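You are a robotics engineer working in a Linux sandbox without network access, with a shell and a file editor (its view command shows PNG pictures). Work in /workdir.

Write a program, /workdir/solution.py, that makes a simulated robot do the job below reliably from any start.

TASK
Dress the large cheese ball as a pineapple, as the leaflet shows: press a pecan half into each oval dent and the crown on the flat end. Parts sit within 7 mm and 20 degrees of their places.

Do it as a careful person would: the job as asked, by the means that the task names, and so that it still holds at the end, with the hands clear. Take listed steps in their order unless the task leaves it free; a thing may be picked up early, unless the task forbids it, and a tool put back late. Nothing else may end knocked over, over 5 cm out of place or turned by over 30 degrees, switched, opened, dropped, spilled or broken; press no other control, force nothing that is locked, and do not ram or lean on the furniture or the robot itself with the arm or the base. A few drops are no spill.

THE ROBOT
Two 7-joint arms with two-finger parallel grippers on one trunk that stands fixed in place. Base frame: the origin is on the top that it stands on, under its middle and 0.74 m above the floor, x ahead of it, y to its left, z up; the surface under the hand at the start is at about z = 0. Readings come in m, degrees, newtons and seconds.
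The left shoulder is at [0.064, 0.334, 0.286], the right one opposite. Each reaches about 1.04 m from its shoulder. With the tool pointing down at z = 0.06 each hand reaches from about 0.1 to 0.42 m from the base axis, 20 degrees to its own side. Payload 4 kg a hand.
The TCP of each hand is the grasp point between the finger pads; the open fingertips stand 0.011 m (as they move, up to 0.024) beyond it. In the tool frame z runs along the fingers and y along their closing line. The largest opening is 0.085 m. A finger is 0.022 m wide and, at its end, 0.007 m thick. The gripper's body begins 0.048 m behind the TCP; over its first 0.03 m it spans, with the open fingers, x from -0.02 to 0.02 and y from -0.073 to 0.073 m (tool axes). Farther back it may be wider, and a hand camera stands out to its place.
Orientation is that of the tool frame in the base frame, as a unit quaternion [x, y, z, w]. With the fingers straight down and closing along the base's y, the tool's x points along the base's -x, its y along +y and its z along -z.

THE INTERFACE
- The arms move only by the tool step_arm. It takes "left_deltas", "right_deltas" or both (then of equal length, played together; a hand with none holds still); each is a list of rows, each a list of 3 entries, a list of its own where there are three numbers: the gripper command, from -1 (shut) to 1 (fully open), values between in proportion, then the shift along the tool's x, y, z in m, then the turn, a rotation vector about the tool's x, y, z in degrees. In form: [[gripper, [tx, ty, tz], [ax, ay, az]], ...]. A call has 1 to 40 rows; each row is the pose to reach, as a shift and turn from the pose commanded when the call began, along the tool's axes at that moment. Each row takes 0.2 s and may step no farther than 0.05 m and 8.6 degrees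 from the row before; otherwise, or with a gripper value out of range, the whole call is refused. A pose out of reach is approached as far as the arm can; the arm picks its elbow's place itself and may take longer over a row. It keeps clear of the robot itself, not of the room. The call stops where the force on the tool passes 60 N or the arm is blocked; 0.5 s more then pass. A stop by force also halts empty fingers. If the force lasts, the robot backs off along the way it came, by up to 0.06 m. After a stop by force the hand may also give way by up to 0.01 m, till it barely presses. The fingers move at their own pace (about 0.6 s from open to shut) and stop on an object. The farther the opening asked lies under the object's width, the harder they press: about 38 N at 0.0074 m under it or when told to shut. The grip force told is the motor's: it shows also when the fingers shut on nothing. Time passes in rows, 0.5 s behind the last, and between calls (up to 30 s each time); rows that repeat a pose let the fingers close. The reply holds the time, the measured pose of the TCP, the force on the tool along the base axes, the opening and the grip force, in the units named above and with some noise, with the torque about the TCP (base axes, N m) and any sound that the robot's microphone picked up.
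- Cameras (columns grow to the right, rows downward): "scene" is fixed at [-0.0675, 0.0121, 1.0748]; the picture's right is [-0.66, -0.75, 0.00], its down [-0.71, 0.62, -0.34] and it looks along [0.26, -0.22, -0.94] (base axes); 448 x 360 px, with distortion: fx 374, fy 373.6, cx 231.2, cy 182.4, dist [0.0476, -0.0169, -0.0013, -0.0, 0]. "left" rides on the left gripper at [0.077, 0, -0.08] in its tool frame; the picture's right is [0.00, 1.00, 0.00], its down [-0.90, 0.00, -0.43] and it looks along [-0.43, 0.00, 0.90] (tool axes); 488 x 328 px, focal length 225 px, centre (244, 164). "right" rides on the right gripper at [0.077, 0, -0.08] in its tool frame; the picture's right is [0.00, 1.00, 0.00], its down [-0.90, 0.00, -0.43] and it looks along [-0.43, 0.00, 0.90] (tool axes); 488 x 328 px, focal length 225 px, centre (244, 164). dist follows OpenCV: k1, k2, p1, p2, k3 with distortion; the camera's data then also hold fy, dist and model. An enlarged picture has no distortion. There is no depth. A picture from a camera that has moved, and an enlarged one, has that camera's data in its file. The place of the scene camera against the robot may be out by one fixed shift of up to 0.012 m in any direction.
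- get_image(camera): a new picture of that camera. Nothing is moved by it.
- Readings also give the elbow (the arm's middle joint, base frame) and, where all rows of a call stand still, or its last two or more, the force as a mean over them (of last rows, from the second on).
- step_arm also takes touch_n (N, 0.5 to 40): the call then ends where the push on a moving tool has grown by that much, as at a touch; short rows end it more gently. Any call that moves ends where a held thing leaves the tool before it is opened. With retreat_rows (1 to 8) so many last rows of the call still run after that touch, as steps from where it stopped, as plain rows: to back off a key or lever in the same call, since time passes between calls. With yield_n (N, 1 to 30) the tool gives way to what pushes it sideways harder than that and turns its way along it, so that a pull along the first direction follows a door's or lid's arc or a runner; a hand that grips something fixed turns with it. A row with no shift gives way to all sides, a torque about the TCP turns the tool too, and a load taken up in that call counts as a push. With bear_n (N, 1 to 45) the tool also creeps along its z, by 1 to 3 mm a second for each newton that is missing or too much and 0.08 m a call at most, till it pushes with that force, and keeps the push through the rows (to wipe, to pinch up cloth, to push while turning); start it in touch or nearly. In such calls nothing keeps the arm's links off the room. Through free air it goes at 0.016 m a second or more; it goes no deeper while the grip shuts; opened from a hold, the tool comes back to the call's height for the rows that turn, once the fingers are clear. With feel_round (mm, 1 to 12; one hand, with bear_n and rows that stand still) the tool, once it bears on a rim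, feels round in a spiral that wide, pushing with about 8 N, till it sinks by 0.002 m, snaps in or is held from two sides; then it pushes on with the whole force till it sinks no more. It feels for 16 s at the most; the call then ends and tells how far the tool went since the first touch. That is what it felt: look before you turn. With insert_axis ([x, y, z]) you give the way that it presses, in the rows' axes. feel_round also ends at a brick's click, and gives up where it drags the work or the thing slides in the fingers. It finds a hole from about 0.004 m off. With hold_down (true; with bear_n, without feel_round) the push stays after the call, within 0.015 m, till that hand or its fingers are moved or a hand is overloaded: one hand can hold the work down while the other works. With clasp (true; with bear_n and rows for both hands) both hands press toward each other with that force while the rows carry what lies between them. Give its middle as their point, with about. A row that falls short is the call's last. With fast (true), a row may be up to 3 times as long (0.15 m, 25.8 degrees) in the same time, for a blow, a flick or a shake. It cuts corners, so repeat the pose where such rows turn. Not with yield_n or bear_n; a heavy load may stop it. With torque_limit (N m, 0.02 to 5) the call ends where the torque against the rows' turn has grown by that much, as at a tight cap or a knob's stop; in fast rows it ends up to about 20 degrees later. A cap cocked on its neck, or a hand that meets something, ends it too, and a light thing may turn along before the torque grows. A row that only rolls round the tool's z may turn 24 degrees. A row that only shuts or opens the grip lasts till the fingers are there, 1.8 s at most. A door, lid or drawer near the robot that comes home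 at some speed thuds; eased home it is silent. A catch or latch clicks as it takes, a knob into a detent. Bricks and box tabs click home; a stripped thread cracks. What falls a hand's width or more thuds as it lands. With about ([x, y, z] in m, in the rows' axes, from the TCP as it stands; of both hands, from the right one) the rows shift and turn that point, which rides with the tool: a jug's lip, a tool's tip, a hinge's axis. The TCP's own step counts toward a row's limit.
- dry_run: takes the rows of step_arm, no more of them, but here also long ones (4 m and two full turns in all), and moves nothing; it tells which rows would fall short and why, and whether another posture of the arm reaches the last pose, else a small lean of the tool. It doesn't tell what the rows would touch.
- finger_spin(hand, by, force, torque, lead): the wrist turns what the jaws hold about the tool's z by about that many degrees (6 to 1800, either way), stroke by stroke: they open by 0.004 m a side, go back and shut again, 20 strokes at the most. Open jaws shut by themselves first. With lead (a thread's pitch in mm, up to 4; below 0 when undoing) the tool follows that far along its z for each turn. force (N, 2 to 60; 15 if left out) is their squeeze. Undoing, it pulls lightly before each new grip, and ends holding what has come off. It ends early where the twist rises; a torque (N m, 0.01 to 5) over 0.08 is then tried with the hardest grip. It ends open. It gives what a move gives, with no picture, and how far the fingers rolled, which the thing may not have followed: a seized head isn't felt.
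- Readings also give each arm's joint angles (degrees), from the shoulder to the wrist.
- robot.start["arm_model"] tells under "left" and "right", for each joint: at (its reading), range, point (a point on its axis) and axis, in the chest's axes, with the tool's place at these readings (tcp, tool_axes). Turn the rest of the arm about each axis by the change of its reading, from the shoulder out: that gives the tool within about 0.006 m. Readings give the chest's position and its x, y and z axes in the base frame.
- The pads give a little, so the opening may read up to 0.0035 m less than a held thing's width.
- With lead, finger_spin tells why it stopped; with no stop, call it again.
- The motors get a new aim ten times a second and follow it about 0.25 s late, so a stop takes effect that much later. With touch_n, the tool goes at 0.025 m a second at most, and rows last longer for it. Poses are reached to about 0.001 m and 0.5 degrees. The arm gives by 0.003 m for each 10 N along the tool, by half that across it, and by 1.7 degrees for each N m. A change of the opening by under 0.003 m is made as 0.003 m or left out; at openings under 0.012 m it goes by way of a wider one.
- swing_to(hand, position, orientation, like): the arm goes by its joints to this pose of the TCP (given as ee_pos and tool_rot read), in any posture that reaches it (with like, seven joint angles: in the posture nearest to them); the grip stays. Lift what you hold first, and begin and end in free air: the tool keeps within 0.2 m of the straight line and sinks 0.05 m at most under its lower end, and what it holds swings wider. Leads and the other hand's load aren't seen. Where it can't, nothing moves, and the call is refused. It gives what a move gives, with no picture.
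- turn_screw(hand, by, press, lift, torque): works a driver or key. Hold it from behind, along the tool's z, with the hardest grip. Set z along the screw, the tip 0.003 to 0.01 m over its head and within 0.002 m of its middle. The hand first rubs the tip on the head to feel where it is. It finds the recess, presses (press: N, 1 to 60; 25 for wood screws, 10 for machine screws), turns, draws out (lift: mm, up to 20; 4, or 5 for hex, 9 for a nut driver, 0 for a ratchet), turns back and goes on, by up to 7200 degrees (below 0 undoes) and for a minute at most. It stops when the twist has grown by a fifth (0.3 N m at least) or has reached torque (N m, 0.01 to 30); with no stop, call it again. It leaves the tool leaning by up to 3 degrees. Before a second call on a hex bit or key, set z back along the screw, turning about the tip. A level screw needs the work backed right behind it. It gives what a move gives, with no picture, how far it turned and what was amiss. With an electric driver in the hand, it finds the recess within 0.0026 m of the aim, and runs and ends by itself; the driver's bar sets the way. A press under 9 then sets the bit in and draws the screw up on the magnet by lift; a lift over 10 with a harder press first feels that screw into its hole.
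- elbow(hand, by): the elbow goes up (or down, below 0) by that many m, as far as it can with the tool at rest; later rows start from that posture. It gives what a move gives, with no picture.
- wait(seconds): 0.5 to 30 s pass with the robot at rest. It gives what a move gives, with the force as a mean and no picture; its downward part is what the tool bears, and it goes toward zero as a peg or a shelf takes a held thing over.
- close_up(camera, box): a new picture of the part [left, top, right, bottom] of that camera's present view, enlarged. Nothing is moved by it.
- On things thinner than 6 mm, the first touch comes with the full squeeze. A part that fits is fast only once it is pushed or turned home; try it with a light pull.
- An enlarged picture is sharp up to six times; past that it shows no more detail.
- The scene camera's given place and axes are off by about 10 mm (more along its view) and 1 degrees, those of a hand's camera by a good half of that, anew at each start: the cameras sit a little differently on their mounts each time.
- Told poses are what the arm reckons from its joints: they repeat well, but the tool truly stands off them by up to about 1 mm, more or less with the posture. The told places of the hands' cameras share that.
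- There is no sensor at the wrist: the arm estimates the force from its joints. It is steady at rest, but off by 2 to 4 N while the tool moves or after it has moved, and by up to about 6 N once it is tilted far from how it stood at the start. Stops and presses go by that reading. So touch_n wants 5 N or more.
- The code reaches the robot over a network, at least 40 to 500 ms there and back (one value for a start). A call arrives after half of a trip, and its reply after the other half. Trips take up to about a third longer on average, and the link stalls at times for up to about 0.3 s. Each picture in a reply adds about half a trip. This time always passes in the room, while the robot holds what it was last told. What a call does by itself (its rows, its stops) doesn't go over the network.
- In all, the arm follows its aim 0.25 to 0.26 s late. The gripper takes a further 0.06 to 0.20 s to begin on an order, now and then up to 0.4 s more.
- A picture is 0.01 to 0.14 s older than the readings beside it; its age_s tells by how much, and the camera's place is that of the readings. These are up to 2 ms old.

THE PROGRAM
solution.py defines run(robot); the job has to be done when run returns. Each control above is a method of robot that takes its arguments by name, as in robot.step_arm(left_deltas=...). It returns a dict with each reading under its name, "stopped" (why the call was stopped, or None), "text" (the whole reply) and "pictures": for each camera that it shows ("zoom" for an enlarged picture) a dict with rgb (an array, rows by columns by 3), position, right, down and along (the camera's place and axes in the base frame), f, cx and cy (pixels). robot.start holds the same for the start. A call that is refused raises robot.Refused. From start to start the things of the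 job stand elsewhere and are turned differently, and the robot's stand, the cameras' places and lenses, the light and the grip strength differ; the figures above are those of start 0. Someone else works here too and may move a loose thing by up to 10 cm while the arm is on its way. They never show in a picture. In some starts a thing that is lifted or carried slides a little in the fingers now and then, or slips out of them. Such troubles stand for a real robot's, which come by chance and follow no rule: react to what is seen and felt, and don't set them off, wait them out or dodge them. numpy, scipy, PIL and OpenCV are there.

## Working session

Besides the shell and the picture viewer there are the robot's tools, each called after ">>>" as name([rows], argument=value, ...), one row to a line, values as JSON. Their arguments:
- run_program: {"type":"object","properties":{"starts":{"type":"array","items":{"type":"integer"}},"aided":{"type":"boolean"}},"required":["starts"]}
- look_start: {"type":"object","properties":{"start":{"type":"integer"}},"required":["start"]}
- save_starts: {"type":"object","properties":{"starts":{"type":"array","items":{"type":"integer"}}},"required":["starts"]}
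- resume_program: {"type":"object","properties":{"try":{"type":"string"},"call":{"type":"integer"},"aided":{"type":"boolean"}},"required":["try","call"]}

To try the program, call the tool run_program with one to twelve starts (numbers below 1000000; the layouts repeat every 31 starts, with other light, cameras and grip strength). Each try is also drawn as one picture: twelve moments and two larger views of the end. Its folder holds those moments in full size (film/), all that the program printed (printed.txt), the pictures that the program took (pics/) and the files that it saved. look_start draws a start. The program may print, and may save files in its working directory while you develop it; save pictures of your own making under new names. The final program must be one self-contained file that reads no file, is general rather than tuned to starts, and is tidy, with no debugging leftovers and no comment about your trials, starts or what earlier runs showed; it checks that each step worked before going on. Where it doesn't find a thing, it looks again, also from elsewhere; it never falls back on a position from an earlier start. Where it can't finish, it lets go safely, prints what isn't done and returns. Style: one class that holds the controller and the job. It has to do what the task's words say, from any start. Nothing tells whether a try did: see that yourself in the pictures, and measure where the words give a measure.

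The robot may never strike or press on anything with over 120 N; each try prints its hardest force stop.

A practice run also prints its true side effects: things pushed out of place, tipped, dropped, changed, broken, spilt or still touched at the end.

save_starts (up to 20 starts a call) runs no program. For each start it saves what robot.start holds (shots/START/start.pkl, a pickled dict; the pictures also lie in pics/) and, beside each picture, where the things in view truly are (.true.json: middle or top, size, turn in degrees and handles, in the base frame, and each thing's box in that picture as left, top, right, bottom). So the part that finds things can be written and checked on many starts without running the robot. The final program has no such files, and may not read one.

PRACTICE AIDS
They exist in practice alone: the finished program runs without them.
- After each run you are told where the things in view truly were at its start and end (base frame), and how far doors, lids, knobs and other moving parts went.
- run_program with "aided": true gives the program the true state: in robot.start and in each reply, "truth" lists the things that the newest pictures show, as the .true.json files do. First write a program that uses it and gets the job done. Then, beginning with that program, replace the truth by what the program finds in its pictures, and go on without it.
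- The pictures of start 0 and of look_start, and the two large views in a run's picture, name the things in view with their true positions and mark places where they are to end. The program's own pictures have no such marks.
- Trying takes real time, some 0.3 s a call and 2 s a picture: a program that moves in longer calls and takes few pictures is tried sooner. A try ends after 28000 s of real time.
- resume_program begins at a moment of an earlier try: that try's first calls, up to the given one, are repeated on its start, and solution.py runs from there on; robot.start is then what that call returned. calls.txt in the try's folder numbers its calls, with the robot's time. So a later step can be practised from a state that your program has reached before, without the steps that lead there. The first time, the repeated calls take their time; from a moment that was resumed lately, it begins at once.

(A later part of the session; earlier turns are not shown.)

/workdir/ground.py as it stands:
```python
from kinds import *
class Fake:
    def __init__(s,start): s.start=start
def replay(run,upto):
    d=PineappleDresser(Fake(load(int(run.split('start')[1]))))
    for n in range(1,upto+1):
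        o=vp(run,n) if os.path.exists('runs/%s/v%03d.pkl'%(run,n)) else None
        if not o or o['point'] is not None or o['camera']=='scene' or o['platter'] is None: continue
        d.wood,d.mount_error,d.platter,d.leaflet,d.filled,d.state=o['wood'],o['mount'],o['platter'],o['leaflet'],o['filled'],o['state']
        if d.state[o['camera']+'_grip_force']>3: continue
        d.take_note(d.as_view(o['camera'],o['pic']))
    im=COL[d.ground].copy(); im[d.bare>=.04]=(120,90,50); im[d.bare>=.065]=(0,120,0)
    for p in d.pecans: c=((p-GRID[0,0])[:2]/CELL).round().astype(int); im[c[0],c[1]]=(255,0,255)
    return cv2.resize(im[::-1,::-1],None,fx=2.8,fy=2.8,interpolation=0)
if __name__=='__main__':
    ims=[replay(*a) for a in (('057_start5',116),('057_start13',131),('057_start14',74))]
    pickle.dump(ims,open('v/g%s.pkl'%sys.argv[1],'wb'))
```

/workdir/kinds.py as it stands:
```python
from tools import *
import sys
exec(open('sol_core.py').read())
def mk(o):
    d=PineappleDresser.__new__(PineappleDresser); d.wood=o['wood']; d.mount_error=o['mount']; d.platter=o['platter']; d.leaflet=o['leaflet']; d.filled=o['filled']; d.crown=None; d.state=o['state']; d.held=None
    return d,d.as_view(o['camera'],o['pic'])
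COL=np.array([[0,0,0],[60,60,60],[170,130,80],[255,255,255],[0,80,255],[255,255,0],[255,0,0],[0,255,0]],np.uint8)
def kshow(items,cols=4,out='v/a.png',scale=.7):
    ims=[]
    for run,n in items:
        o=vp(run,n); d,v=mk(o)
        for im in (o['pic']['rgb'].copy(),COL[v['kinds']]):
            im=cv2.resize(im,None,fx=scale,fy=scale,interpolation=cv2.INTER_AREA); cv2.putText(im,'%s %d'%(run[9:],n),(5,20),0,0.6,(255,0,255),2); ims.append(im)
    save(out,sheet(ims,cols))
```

```bash
cd /workdir; cat src/30_pecans.py; cat mk.sh dev_base.py dev_log.py dev5.py
```

```text
    # ------------------------------------------------------------------ measuring pecans and the crown

    def scale(self, view, point):
        """Pixels for each mm at this point."""
        return view["focal"][0] / max((point - self.eye(view)[0]) @ view["axes"][:, 2], 0.05) / 1000

    @staticmethod
    def disc(radius):
        return cv2.getStructuringElement(cv2.MORPH_ELLIPSE, (2 * int(radius) + 1,) * 2)

    def smoothed(self, mask, gaps, spikes):
        """The mask without its holes, and with gaps and spikes of up to these radii (in pixels) taken off."""
        mask = binary_fill_holes(cv2.morphologyEx(mask.astype(np.uint8), cv2.MORPH_CLOSE, self.disc(gaps)))
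        return cv2.morphologyEx(mask.astype(np.uint8), cv2.MORPH_OPEN, self.disc(spikes))

    @staticmethod
    def outlines(mask):
        return [outline[:, 0] for outline in cv2.findContours(mask, cv2.RETR_EXTERNAL, cv2.CHAIN_APPROX_NONE)[0]]

    def nut_mask(self, view, per_mm):
        """The nut-coloured patches, those of touching pecans cut apart at their waist."""
        mask = self.smoothed(view["kinds"] == NUT, 0.8 * per_mm, 2.5 * per_mm)
        for outline in self.outlines(mask):
            hull = cv2.convexHull(outline)
            if cv2.contourArea(hull) > 600 * per_mm ** 2:
                depth = np.array([cv2.pointPolygonTest(hull, point, True) for point in outline.astype(float)])
                first = depth.argmax()
                steps = np.abs(np.arange(len(outline)) - first)
                far = np.minimum(steps, len(outline) - steps) > 40 * per_mm
                if far.any() and depth[first] > 2 * per_mm:
                    second = np.where(far, np.linalg.norm(outline - outline[first], axis=1), np.inf).argmin()
                    cv2.line(mask, outline[first].tolist(), outline[second].tolist(), 0, 2)
        return mask

    def sight(self, view, solid, near, within):
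        """What an enlarged view tells of the pecan or the crown nearest to a point, or None.

        Gives the eye, the ray to its middle, the planes through the eye that touch its outline, whether it is grooved,
        and how far to which side of its middle a yellowish stem shows.
        """
        per_mm, size = self.scale(view, near), np.array(view["kinds"].shape[::-1])
        if solid is PECAN:
            mask, least, most = self.nut_mask(view, per_mm), 130, 750
        else:
            mask, least, most = self.smoothed(view["kinds"] == GREEN, per_mm, 5 * per_mm), 900, 4500
        outlines = [outline for outline in self.outlines(mask) if least < cv2.contourArea(outline) / per_mm ** 2 < most
                    and outline.min() > 0 and (outline < size - 1).all()]
        offsets = [np.linalg.norm(outline.mean(0) - self.project(view, near)) / per_mm / 1000 for outline in outlines]
        if not outlines or min(offsets) > within:
            return None
        hull = cv2.convexHull(outlines[np.argmin(offsets)])[:, 0]
        outward = self.oval(1, 36)[:, :2]
        along = outward[:, ::-1] * [-1, 1]
        touch = outward * ((hull @ outward.T).max(0) + 0.3)[:, None] + along * (along @ hull.mean(0))[:, None]
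        planes = self.unit(np.cross(self.rays(view, touch + 20 * along), self.rays(view, touch - 20 * along)))
        inside = cv2.fillConvexPoly(np.zeros(size[::-1], np.uint8), hull, 1)
        inner = cv2.erode(inside, np.ones((int(5 * per_mm),) * 2)) > 0
        light = cv2.GaussianBlur(view["light"], (0, 0), 0.4 * per_mm) * inside
        hollows = cv2.morphologyEx(light, cv2.MORPH_BLACKHAT, self.disc(2.5 * per_mm))
        middle = np.argwhere(inner)[:, ::-1].mean(0)
        yellow = np.argwhere(inner & (view["red"] > -0.32) & (view["blue"] < -0.2) & (light > 3.4))[:, ::-1]
        stem = view["axes"][:, :2] @ (yellow - middle).sum(0) / max(len(yellow), 150 * per_mm ** 2) / per_mm / 1000
        return {"eye": self.eye(view)[0], "ray": self.rays(view, middle), "planes": planes,
                "grooved": np.percentile(hollows[inner], 80) > 0.085, "stem": stem}

    def fit_solid(self, solid, sightings, first, floor=None, flat=False):
        """The pose near the first at which the solid touches the planes of all sightings, and the misfit in mm.

        With a floor (a pose) the solid rests on its xy plane, and with flat it does so without leaning.
        """
        planes = np.array([sighting["planes"] for sighting in sightings])
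        eyes = np.array([[sighting["eye"]] for sighting in sightings])

        def moved(x):
            return first[0] + x[:3] / 1000, first[1] @ Rotation.from_rotvec(x[3:] / 10).as_matrix()

        def misfit(x):
            position, axes = moved(x)
            gaps = ((position - eyes) * planes).sum(-1) + self.reach(solid, planes @ axes)
            gaps = (gaps - 0.8 * gaps.mean(1, keepdims=True)).ravel()  # an outline may be a little wide or narrow
            if floor is not None:
                normal = floor[1][:, 2]
                sunk = (position - floor[0]) @ normal - self.reach(solid, -normal @ axes)
                gaps = np.r_[gaps, [sunk] * 20, np.repeat(0.03 * flat * (normal @ axes)[:2], 20)]
            return np.r_[1000 * gaps, 0.02 * x]

        result = least_squares(misfit, np.zeros(6), loss="soft_l1", f_scale=0.5 if solid is PECAN else 2, max_nfev=30)
        return moved(result.x), np.sqrt(np.mean(result.fun[:planes[..., 0].size] ** 2))

    def crossing(self, sightings):
        """The point nearest to all rays."""
        across = [np.eye(3) - np.outer(sighting["ray"], sighting["ray"]) for sighting in sightings]
        return np.linalg.solve(sum(across), sum(part @ sighting["eye"] for part, sighting in zip(across, sightings)))

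    def outward(self, point):
        """The way straight out of the ball at this point."""
        origin, axes = self.platter
        return self.unit(axes @ (((point - origin) @ axes - BALL_CENTRE) / BALL_RADII ** 2))

    def lies_on_ball(self, point):
        return point[2] > 0.03 and self.to_ball(point) < 0.012

    def floors_under(self, point):
        """The poses of what a thing at this point may rest on: a dent, or else table, board or platter."""
        if self.lies_on_ball(point):
            return [dent for dent in map(self.on_ball, DENTS) if np.linalg.norm(dent[0] - point) < 0.018]
        if -0.019 < self.to_platter_rim(point) < 0.006:
            return []
        around = self.ground[np.linalg.norm((GRID - point)[..., :2], axis=-1) < 0.035]
        on_wood = (around == WOOD).sum() > 3 * np.isin(around, (WHITE, BLUE)).sum() + 5
        return [(level * UP, np.eye(3)) for level in ((0,) if on_wood else (0, BOARD_HEIGHT))]

    def fit_thing(self, solid, sightings):
        """The pose of a pecan or the crown from two or more sightings, whether it rests flat, and the misfit."""
        if solid is PECAN:
            firsts = [(self.crossing(sightings), leaning @ self.turn("z", yaw) @ side) for side in (np.eye(3), FLIP)
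                      for yaw in (0, 60, 120) for leaning in self.leanings(0) + self.leanings(45, 4)]
        else:
            firsts = [(self.crossing(sightings) + 0.015 * leaning[:, 2], leaning)
                      for leaning in self.leanings(0) + self.leanings(78)]

        def fit(first, floor=None, flat=False):
            pose, misfit = self.fit_solid(solid, sightings, first, floor, flat)
            facing = np.array([-sighting["ray"] @ pose[1][:, 2] for sighting in sightings])
            grooved = np.array([sighting["grooved"] for sighting in sightings])
            if solid is PECAN:
                wrong_side = np.where(grooved, facing < 0, facing > 0.5).sum()
            else:
                wrong_side = sum(sighting["stem"] @ pose[1][:, 2] > 0.005 for sighting in sightings)
            flat = flat and abs(pose[1][:, 2] @ floor[1][:, 2]) > 0.98
            odd = 0 if flat else 0.35 if floor else 0.55
            sunk = max(0, self.reach(solid, -UP @ pose[1]) - pose[0][2]) * (solid is PECAN)
            return {"solid": solid, "pose": pose, "flat": flat, "misfit": misfit, "sightings": sightings,
                    "doubt": misfit / self.good_fit(solid) + 0.6 * wrong_side + odd + 200 * sunk}

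        fits = [min(map(fit, firsts), key=lambda thing: thing["doubt"])]
        place, axes = fits[0]["pose"]
        for floor in self.floors_under(place):
            level = floor[1] @ self.turn("z", self.heading(axes[:, 0] @ floor[1]))
            fits.append(fit((place, level), floor, True))
            if solid is PECAN:
                fits += [fit((place, level @ FLIP), floor, True), fit((place, axes), floor)]
        return min(fits, key=lambda thing: thing["doubt"])

    @staticmethod
    def good_fit(solid):
        """The misfit in mm that is usual for a true pose."""
        return 0.5 if solid is PECAN else 2.5

    def inspect(self, solid, near):
        """Look at the pecan or the crown near this point from several sides; gives its fit with the views."""
        distance, radius, lean = (0.19, 0.036, 40) if solid is PECAN else (0.24, 0.075, 56)
        normal = self.unit(UP + 0.6 * self.outward(near) * (self.to_ball(near) < 0.03))
        sightings, views, earlier, thing = [], [], [], None
        for _ in range(5):
            hand = self.look_at(near, distance, self.hands, earlier, normal=normal, lean=lean)
            if not hand:
                break
            earlier.append(self.aim[hand][1])
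            if not sightings:
                views.append(self.photo(hand))
                self.take_note(views[-1])
                places = self.pecans if solid is PECAN else (self.crown or ())[:1]
                nearest = min(places, key=lambda place: np.linalg.norm(place - near), default=UP)
                if np.linalg.norm(nearest - near) > 0.04:
                    raise Setback("it is not where it was seen")
                near = nearest
            views.append(self.photo(hand, near, radius))
            sighting = self.sight(views[-1], solid, near, (0.4 if sightings else 0.6) * radius)
            if not sighting:
                continue
            sightings.append(sighting)
            near = sighting["eye"] + sighting["ray"] * (near[2] - sighting["eye"][2]) / sighting["ray"][2]
            if len(sightings) > 1:
                thing = self.fit_thing(solid, sightings)
                near = thing["pose"][0]
                if thing["doubt"] < 0.9 and thing["flat"] or len(sightings) == 3:
                    break
        if thing is None or thing["misfit"] > 2.4 * self.good_fit(solid):
            raise Setback("its shape is not seen clearly")
        return dict(thing, views=views)
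#!/bin/bash
cd /workdir; cat src/[0-8]*.py > sol_core.py; cat sol_core.py dev_base.py dev_log.py $1 > solution.py; python3 -c "import ast;ast.parse(open('solution.py').read())"

import pickle, sys, time, traceback
np.set_printoptions(suppress=True,precision=4,linewidth=160)
class Spy:
    def __init__(s,r): s.r=r; s.start=r.start; s.Refused=r.Refused; s.n=0; s.truth=r.start.get('truth'); s.pic=None; s.calls=0
    def __getattr__(s,k):
        def f(**a):
            o=getattr(s.r,k)(**a); s.calls+=1
            if o.get('pictures'):
                s.truth=o.get('truth'); s.pic=list(o['pictures'].values())[0]; s.n+=1
            if 'sound' in o['text'].lower() or 'thud' in o['text'].lower(): print('   SOUND',[l for l in o['text'].split('\n') if 'sound' in l.lower() or 'thud' in l.lower()])
            return o
        return f
class Dev(PineappleDresser):
    keep=True
    def __init__(s,robot): super().__init__(Spy(robot))
    def photo(s,camera,point=None,radius=None):
        v=super().photo(camera,point,radius); v['n']=s.robot.n; v['truth']=s.robot.truth
        if s.keep:
            p=dict(s.robot.pic); p['rgb']=cv2.imencode('.png',p['rgb'])[1]
            pickle.dump(dict(pic=p,camera=camera,point=point,radius=radius,truth=s.robot.truth,mount=dict(s.mount_error),platter=s.platter,leaflet=s.leaflet,filled=set(s.filled),wood=dict(s.wood),state={k:v for k,v in s.state.items() if k not in('pictures','truth','text','arm_model')},call=s.robot.calls),open('v%03d.pkl'%s.robot.n,'wb'))
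        return v
    def swing(s,h,pose,q):
        q0=s.joints(h)
        try: super().swing(h,pose,q)
        finally:
            dq=np.degrees(s.joints(h)-q)
            if np.abs(dq).max()>15: print('  SWING DEVIATES call',s.robot.calls,h,'from',np.degrees(q0).round(1),'like',np.degrees(q).round(1),'got',np.degrees(s.joints(h)).round(1),pose[0])
    def log(s,h,tag=''):
        o=s.state; p,R=s.pose(h)
        print(tag,'dev',((s.aim[h][0]-p)@R*1e3).round(1),'F',(np.array(o[h+'_contact_force'])@R).round(1),'w',o[h+'_grip_width'],'gf',o[h+'_grip_force'],o['stopped'] or '')
    def near(s,p,name='pecan half'):
        T=[t for t in s.robot.truth or [] if t['name']==name]
        if not T: return None
        return min(T,key=lambda t:np.linalg.norm(np.array(t['centre'])-p))
def tp(t):
    return t and (t['centre'],t['yaw'],t['tilt'])
class D(Dev):
    def say(s,*a): print('[%d c%d p%d]'%(s.state['t'],s.robot.calls,s.robot.n),*a,flush=True)
    def fit_rims(s,traced,hands=()):
        m=super().fit_rims(traced,hands); s.say('fit',[len(r[0]) for v,r in traced],round(m,2),s.place_of(s.platter),*[(h,(s.mount_error[h][:3]*1e3).round(1),np.degrees(s.mount_error[h][3:]).round(2)) for h in hands], tp(s.near(s.platter[0],'large cheese ball'))); return m
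    def inspect(s,solid,near):
        s.say('inspect','pecan' if solid is PECAN else 'crown',near.round(3),'hints',len(s.pecans))
        t=super().inspect(solid,near); p,R=t['pose']
        s.say('   ->',p.round(4),'yaw %.0f tilt %.0f'%(s.heading(R[:,0 if solid is PECAN else 2]),s.angle(R[:,2],UP)),'flat',t['flat'],'mis %.2f'%t['misfit'],[int(x['grooved']) for x in t['sightings']],'true',tp(s.near(p,'pecan half' if solid is PECAN else 'pineapple crown')))
        return t
    def look_further(s,d=.36):
        r=super().look_further(d); s.say('look_further',r,len(s.pecans)); return r
    def take(s,plan,thing,for_ball=False):
        g=plan['grip']; R=plan['poses'][-1][1]
        s.say('take',plan['hand'],'cost %.1f gap %.4f w %.4f tilt %.0f'%(g['cost'],g['gap'],g['width'],s.angle(-R[:,2],UP)),'clear %.3f'%plan['gap'],g.get('slant',''))
        super().take(plan,thing,for_ball); s.log(plan['hand'],'    lifted')
    def put_down(s,*a):
        s.say('put_down'); super().put_down(*a); s.say('   at',s.aim[s.active][0])
    rec=None
    def glide(s,hand,*p,**k):
        super().glide(hand,*p,**k)
        if s.rec is not None: s.rec.append((s.pose(hand)[0],np.array(s.state[hand+'_contact_force'])))
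    def press(s,hand,pose,normal,heights,force,lag=.006):
        s.rec=[]; r=None
        try: r=super().press(hand,pose,normal,heights,force,lag); return r
        finally:
            rec,s.rec=s.rec,None; F=np.array([f@normal for p,f in rec]); F0=np.median(F[:3]) if rec else 0
            s.say('   press',hand,r,'lean %.0f'%s.angle(-pose[1][:,2],normal),'F0 %.1f'%F0,' '.join('%.1f:%.1f'%(1e3*(p-pose[0])@normal,f-F0) for (p,_),f in list(zip(rec,F))[-7:]))
    def pecan_between_fingers(s,hand,index):
        r=super().pecan_between_fingers(hand,index); s.btw.append((r[:2]*1e3).round(1)); return r
    def lay_in(s,hand,index,tool,force):
        s.btw=[]; r=None
        try: r=super().lay_in(hand,index,tool,force); return r
        finally: s.say('   lay_in',index,r,*s.btw,'w',s.state[hand+'_grip_width'])
    def look_over(s): s.say('=== look_over'); r=super().look_over(); s.say('   filled',len(s.filled),r); return r
    def fit_solid(s,solid,sightings,first,floor=None,flat=False):
        r=super().fit_solid(solid,sightings,first,floor,flat); s.lastfit=r,sightings; return r
    def pecan_in(s,hand,index):
        s.lastfit=None; r=super().pecan_in(hand,index); c,R=s.backed(s.on_ball(DENTS[index]),-.0045); msg=''
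        if s.lastfit:
            (p,A),m=s.lastfit[0]; msg='err %s yaw %.0f mis %.2f gr %.3f'%(((p-c)@R*1e3).round(1),s.heading(R.T@A[:,0]),m,s.lastfit[1][0]['grooved'])
        t=s.near(c); b=s.near(c,'large cheese ball')
        if t and b:
            keep=s.platter; s.platter=(np.r_[b['centre'][:2],0],s.turn('z',b['yaw'])); c2,R2=s.backed(s.on_ball(DENTS[index]),-.0045); s.platter=keep
            msg+=' TRUE err %s yaw %.0f tilt %.0f'%(((t['centre']-c2)@R2*1e3).round(0),(t['yaw']-s.heading(R2[:,0])+90)%180-90,t['tilt']-s.angle(R2[:,2],UP))
        s.say('   in',index,bool(r),msg); return r
    def match_platter(s,view,reach):
        b=s.place_of(s.platter); r=super().match_platter(view,reach); d=s.place_of(s.platter)-b
        s.say('   match',r,(d*[1e3,1e3,1]).round(1)); return r
    def fill_dent(s,i): s.say('=== dent',i); super().fill_dent(i)
    def park(s,h,w=None): s.say('park',h); super().park(h,w)
    def crown_error(s):
        r=super().crown_error(); c=s.near(s.platter[0],'pineapple crown'); b=s.near(s.platter[0],'large cheese ball'); m=''
        if c and b:
            keep=s.platter; s.platter=(np.r_[b['centre'][:2],0],s.turn('z',b['yaw'])); seat=s.on_ball(SEAT); s.platter=keep
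            m=((c['centre']-seat[0])@seat[1]*1e3).round(0),c['tilt']
        s.say('   crown error %.1f'%(1e3*r),'TRUE',m); return r
    def locate_platter(s): s.say('locate_platter'); super().locate_platter()
    def firm_up(s,i): s.say('=== firm',i); super().firm_up(i)
    def put_on_crown(s,i): s.say('=== crown',i); super().put_on_crown(i)
    def route(s,h,g):
        t=time.process_time(); r=super().route(h,g); t=time.process_time()-t
        if r is None or t>3: s.say('   route',h,r and len(r),'%.1fs'%t,np.degrees(s.joints(h)).round(),np.degrees(g).round())
        return r
    def attempt(s,step,*a):
        def f(*a):
            try: return step(*a)
            except ValueError: traceback.print_exc(file=sys.stdout); raise
        return super().attempt(f,*a)
    def final(s):
        T={}
        for cam in ('scene',):
            s.robot.get_image(camera=cam)
        tr=s.robot.truth
        if not tr: return ''
        b=s.near(s.platter[0],'large cheese ball')
        if not b: return 'ball hidden'
        s.platter=(np.r_[b['centre'][:2],0],s.turn('z',b['yaw'])); out=[]
        for i in range(14):
            c,R=s.pecan_place(i); t=s.near(c)
            out.append('%.0f/%.0f'%(1e3*np.linalg.norm(t['centre']-c),abs((t['yaw']-s.heading(R[:,0])+90)%180-90)) if t else '-')
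        c=s.near(s.platter[0],'pineapple crown'); seat=s.on_ball(SEAT)
        return ' '.join(out)+' crown '+(str((((c['centre']-seat[0])@seat[1]*1e3).round(0),c['tilt'])) if c else '-')
    def recover(s): s.log(s.active,'recover'); super().recover()
def run(robot):
    so=sys.stdout; sys.stdout=open('log.txt','w'); t0=time.time(); d=D(robot); d.deadline=2400
    global TIME_FOR_CROWN, TIME_FOR_REPAIRS
    TIME_FOR_CROWN=600; TIME_FOR_REPAIRS=300
    try: d.dress()
    except Exception: traceback.print_exc(file=sys.stdout); traceback.print_exc(file=so)
    d.say('end real',time.time()-t0,'cpu',time.process_time()); f=d.final(); d.say('FINAL',f); sys.stdout.close(); sys.stdout=so
    print('filled',len(d.filled),'crowned',d.crowned,'t',d.state['t'],f)
```

```bash
cd /workdir; cat dev17.py; cat dev13.py; sed -n 190,215p src/10_motion.py
```

```text
class E(D):
    quiet=True
    def press_home(s,plan,index,pecan):
        s.filled.add(index); s.forget_pecan(pecan[0]); s.last=plan,pecan
    def locate_platter(s): pass
    def confirm(s,hand,thing): return thing['pose'] if 'sightings' not in thing else super().confirm(hand,thing)
    def is_seated(s,pose,index): return np.linalg.norm(pose[0]-s.pecan_place(index)[0])<.012
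    def tap(s,plan,index,pecan,mode,hold=0):
        hand,(hover,_,(_,axes))=plan['hand'],plan['poses']; normal=s.on_ball(DENTS[index])[1][:,2]
        top=pecan[0]+.0045*normal-s.tip_reach(0)*axes[:,2],axes
        s.set_opening(hand,0); F0=np.array(s.state[hand+'_contact_force'])
        if mode=='t': s.press(hand,top,normal,np.arange(.005,-.0061,-.001),5,.0035)
        elif mode=='h': s.press(hand,top,normal,np.arange(.005,-.0091,-.001),11,.005)
        else: s.press(hand,top,normal,PECAN_STEPS[1:],2.5,.0016)
        s.say('      F',((s.state[hand+'_contact_force']-F0)@s.on_ball(DENTS[index])[1]).round(1))
        if hold: s.glide(hand,rest=hold,within=.012)
        if mode!='t': s.glide(hand,(s.aim[hand][0]+.008*normal,axes),step=.001 if mode=='u' else .002,rest=1,within=.012)
        s.withdraw(hand,hover); s.set_opening(hand,.03)
    def creep(s,hand,i):
        plan=s.seating_plan(hand,s.wake) or s.cheapest(s.seating_plans(s.wake)); hand=plan['hand']; s.set_opening(hand,.03); s.go(plan)
        p0=s.pecan_in(hand,s.wake); a=s.pecan_in(hand,i)
        s.tap(plan,s.wake,p0 or s.pecan_place(s.wake),'x',15); b=s.pecan_in(hand,i)
        return 1e3*np.linalg.norm(a[0]-b[0]) if a and b else 99
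    def lift(s,hand,i):
        plan=s.seating_plan(hand,i); s.go(plan); p=s.pecan_in(hand,i); s.filled.discard(i)
        if not p: raise Setback('gone')
        thing={'solid':PECAN,'pose':p}; plan=s.taking_plan(thing,s.seating_grips([plan],(.0035,)))
        if not plan: raise Setback('no regrip')
        s.take(plan,thing,True)
    def cycle(s,i,rg):
        if i not in s.filled:
            s.fill_dent(i)
        if i not in s.filled: return
        plan,pecan=s.last; hand=plan['hand']; hist=[]
        first='-tuh'[rg.choice(4,p=[.4,.2,.25,.15])]
        if first!='-': s.tap(plan,i,pecan,first)
        c=s.creep(hand,i); hist.append('%s:%.1f'%(first,c))
        try:
            while .7<c<50 and len(hist)<3:
                mode='tuh'[rg.integers(3)]; plan=s.seating_plan(hand,i); s.go(plan); p=s.pecan_in(hand,i)
                if not p: break
                s.tap(plan,i,p,mode); c=s.creep(hand,i); hist.append('%s:%.1f'%(mode,c))
        finally: s.say('CYCLE',i,hand,*hist)
        s.lift(hand,i)
    def choose_pecan(s,index,hands):
        s.pecans=[p for p in s.pecans if s.to_platter_rim(p)>0]
        while not s.pecans and s.look_further(): s.pecans=[p for p in s.pecans if s.to_platter_rim(p)>0]
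        if not s.pecans: raise Setback('none')
        return min(s.pecans,key=lambda p:s.tries_at(p)+np.linalg.norm(p-s.platter[0]))
def run(robot):
    so=sys.stdout; sys.stdout=open('log.txt','w'); d=E(robot); d.deadline=850; rg=np.random.default_rng(int(robot.start['pictures']['left']['rgb'].sum()))
    try:
        d.get_bearings(); d.attempt(d.calibrate); d.wake=0
        for _ in range(4):
            if 0 not in d.filled: d.attempt(d.fill_dent,0)
        while d.has_time():
            d.attempt(d.cycle,7,rg); d.filled.discard(7)
    except Exception: traceback.print_exc(file=sys.stdout); traceback.print_exc(file=so)
    d.say('end'); sys.stdout.close(); sys.stdout=so
class E(D):
    ban=None; drop=False
    def take_note(s,view):
        super().take_note(view); s.filter()
    def filter(s):
        if s.ban is not None: s.pecans=[p for p in s.pecans if all(np.linalg.norm((p-b)[:2])>.022 for b in s.ban)]
    def choose_pecan(s,index,hands):
        if s.ban is not None and s.pecans and min(map(s.tries_at,s.pecans))<=2: return min(s.pecans,key=s.tries_at)
        return super().choose_pecan(index,hands)
    def seat_pecan(s,index):
        if not s.drop: return super().seat_pecan(index)
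        hand=s.held['hand']; plan=s.hover_at_ball(lambda: s.seating_plan(hand,index)); hover,_,tool=plan['poses']
        A=s.on_ball(DENTS[index])[1]; r=s.rng
        s.glide(hand,(tool[0]+A@[r.uniform(-.004,.004),-np.sign(A[2,1])*r.uniform(0,.004),.004],tool[1]))
        s.held=None; s.set_opening(hand,.032); s.withdraw(hand,hover); s.drop=False
    def alltruth(s):
        T=[]
        for cam in ('scene',s.active,OTHER[s.active]):
            s.robot.get_image(camera=cam); T+=s.robot.truth or []
        return T
    def mon(s,tag):
        T=s.alltruth(); P={tuple(t['centre']):t for t in T if t['name']=='pecan half'}
        out=''
        for c,t in P.items():
            c=np.array(c)
            if s.to_platter_rim(c)<0:
                p=(c-s.platter[0])@s.platter[1]*1e3
                out+=' | %s yaw %d tilt %d'%(p.round(0),(t['yaw']-s.heading(s.platter[1][:,0])+90)%180-90,t['tilt'])
        s.say('MON',tag,out); return [np.array(c) for c in P]
def run(robot):
    so=sys.stdout; sys.stdout=open('log.txt','w'); t0=time.time(); s=E(robot); s.deadline=1100
    s.rng=np.random.default_rng(int(abs(robot.start['left_ee_pos'][0])*1e5))
    try:
        s.get_bearings(); s.attempt(s.calibrate)
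        for index in s.rng.permutation([10,11,12,13]):
            index=int(index)
            if s.state['t']>800: break
            s.drop=True; s.ban=None
            for _ in range(6):
                if s.drop: s.attempt(s.fill_dent,index)
            P=s.mon('dropped %d'%index); keep=list(s.pecans)
            s.ban=[p for p in P+keep if s.to_platter_rim(p)>0]; s.filter(); t1=s.state['t']
            s.attempt(s.recover)
            for k in range(8):
                if index not in s.filled and s.has_time(): s.attempt(s.fill_dent,index)
            s.say('EPISODE',index,index in s.filled,'%.0f'%(s.state['t']-t1)); s.mon('end'); s.pecans+=keep; s.ban=None
            s.attempt(s.holds,None)
    except Exception: traceback.print_exc(file=sys.stdout); traceback.print_exc(file=so)
    s.say('end real',time.time()-t0,'cpu',time.process_time()); sys.stdout.close(); sys.stdout=so
        local = ((points - self.platter[0]) @ self.platter[1] - BALL_CENTRE) / radii
        scale = np.linalg.norm(local, axis=-1) + 1e-9
        return scale * (scale - 1) / (np.linalg.norm(local / radii, axis=-1) + 1e-9)

    def to_low_things(self, points):
        """Distance to the table with what may lie on it, to the platter, to the dressed ball and to the crown."""
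        cell = np.clip(((points - GRID[0, 0])[..., :2] / CELL).astype(int), 0, np.array(self.bare.shape) - 1)
        table = points[..., 2] - BOARD_HEIGHT * (self.bare[cell[..., 0], cell[..., 1]] < 0.03)
        platter = np.maximum(self.to_platter_rim(points), points[..., 2] - 0.016)
        return np.min([table, platter, self.to_ball(points, 0.007), self.to_crown(points)], 0)

    def to_crown(self, points):
        if self.crown is None:
            return np.ones(points.shape[:-1])
        return self.to_segment(points, self.crown[0], self.backed(self.crown, 0.04)[0]) - 0.031

    def to_fixtures(self, points):
        """Distance to the leaflet, the walls and the mast."""
        plan = ((points - self.leaflet[0]) @ self.leaflet[1])[..., :2]
        askew = 0.05 * np.abs(plan[..., 1]) * (plan[..., 0] > 0)
        found = [self.to_leaflet(points), np.minimum(plan - FREE_ROOM[0], FREE_ROOM[1] - plan).min(-1) - askew]
        found += [self.to_segment(points, a, b) - radius for a, b, radius in MAST]
        return np.min(found, 0)

    def to_column(self, hand, points):
        shoulder = self.chain[hand]["point"][1]
```

```bash
cd /workdir; cat ed.py; cat trough.py | head -60; grep -n "nowhere" runs/060_start29/log.txt | head -5
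```

```text
def sub(p,*pairs):
    s=open(p).read()
    for a,b in pairs:
        if isinstance(a,tuple):
            i=s.index(a[0]); j=s.index(a[1],i); s=s[:i]+b+s[j:]
        else:
            assert s.count(a)==1,(p,a,s.count(a)); s=s.replace(a,b)
    open(p,'w').write(s)
from kinds import *
from ground import Fake
import re,collections
def setup(run,ns):
    d=PineappleDresser(Fake(load(int(run.split('start')[1]))))
    V=[]
    for n in ns:
        o=vp(run,n); d.wood,d.mount_error,d.platter,d.leaflet,d.filled,d.state=o['wood'],o['mount'],o['platter'],o['leaflet'],o['filled'],o['state']
        V.append(d.as_view(o['camera'],o['pic']))
    d.calibrated=True
    return d,V
def cases(run):
    L=open('runs/%s/log.txt'%run).read().split('\n'); out=[]
    for i,l in enumerate(L):
        if 'no grip fits the pecan' in l:
            j=i-1
            while '->' not in L[j]: j-=1
            k=j
            while 'inspect' not in L[k]: k-=1
            a=int(re.search(r' p(\d+)\]',L[k])[1]); b=int(re.search(r' p(\d+)\]',L[j])[1])
            out.append((a+1,b,L[j]))
    return out
def refit(d,V,line):
    near=np.array([float(x) for x in re.search(r'-> \[(.*?)\]',line)[1].split()])
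    S=[s for s in (d.sight(v,PECAN,near,.02) for v in V[1:]) if s]
    return dict(d.fit_thing(PECAN,S),views=V)
def why(d,thing,grips):
    c=collections.Counter()
    for g in grips:
        tool=d.placed(thing['pose'],g['pose']); pts=d.finger_room(tool,g['width'],g['gap']); closed=d.finger_room(tool,g['width'],0)
        a=d.over_platter(np.r_[pts,closed]); b=d.to_ball(pts).min()>=.003; f=d.fingers_fit(tool,g,thing)
        p=a and b and any(d.plan(h,d.way_to(tool),g['width']+2*g['gap']) for h in HANDS)
        c[('plat' if not a else '')+('ball' if not b else '')+('view' if a and b and not f else '')+('plan' if a and b and not p else '')]+=1
    return dict(c)
if __name__=='__main__':
  for run in sorted(os.path.basename(x) for x in glob.glob('runs/060_*')):
    seen=[]
    for a,b,line in cases(run):
        near=np.array([float(x) for x in re.search(r'-> \[(.*?)\]',line)[1].split()])
        if any(np.linalg.norm(near-s)<.004 for s in seen): continue
        seen.append(near)
        d,V=setup(run,range(a,b+1)); t=refit(d,V,line); p,R=t['pose']; loc=(p-d.platter[0])@d.platter[1]
        side=FLIP if R[2,2]<0 else np.eye(3)
        print(run,a,b,(loc*1e3).round(1),'yaw %.0f tilt %.0f'%(d.heading(d.platter[1].T@R[:,0]),d.angle(R[:,2],UP)),'flat',t['flat'],line.split('true')[1],why(d,t,d.edge_grips(t['pose']) if abs(R[2,1])>.85 else d.shifting_grips(side)))
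100:Setback: nowhere to park the right arm.
109:Setback: nowhere to park the right arm.
118:Setback: nowhere to park the right arm.
127:Setback: nowhere to park the right arm.
142:Setback: nowhere to park the right arm.
```

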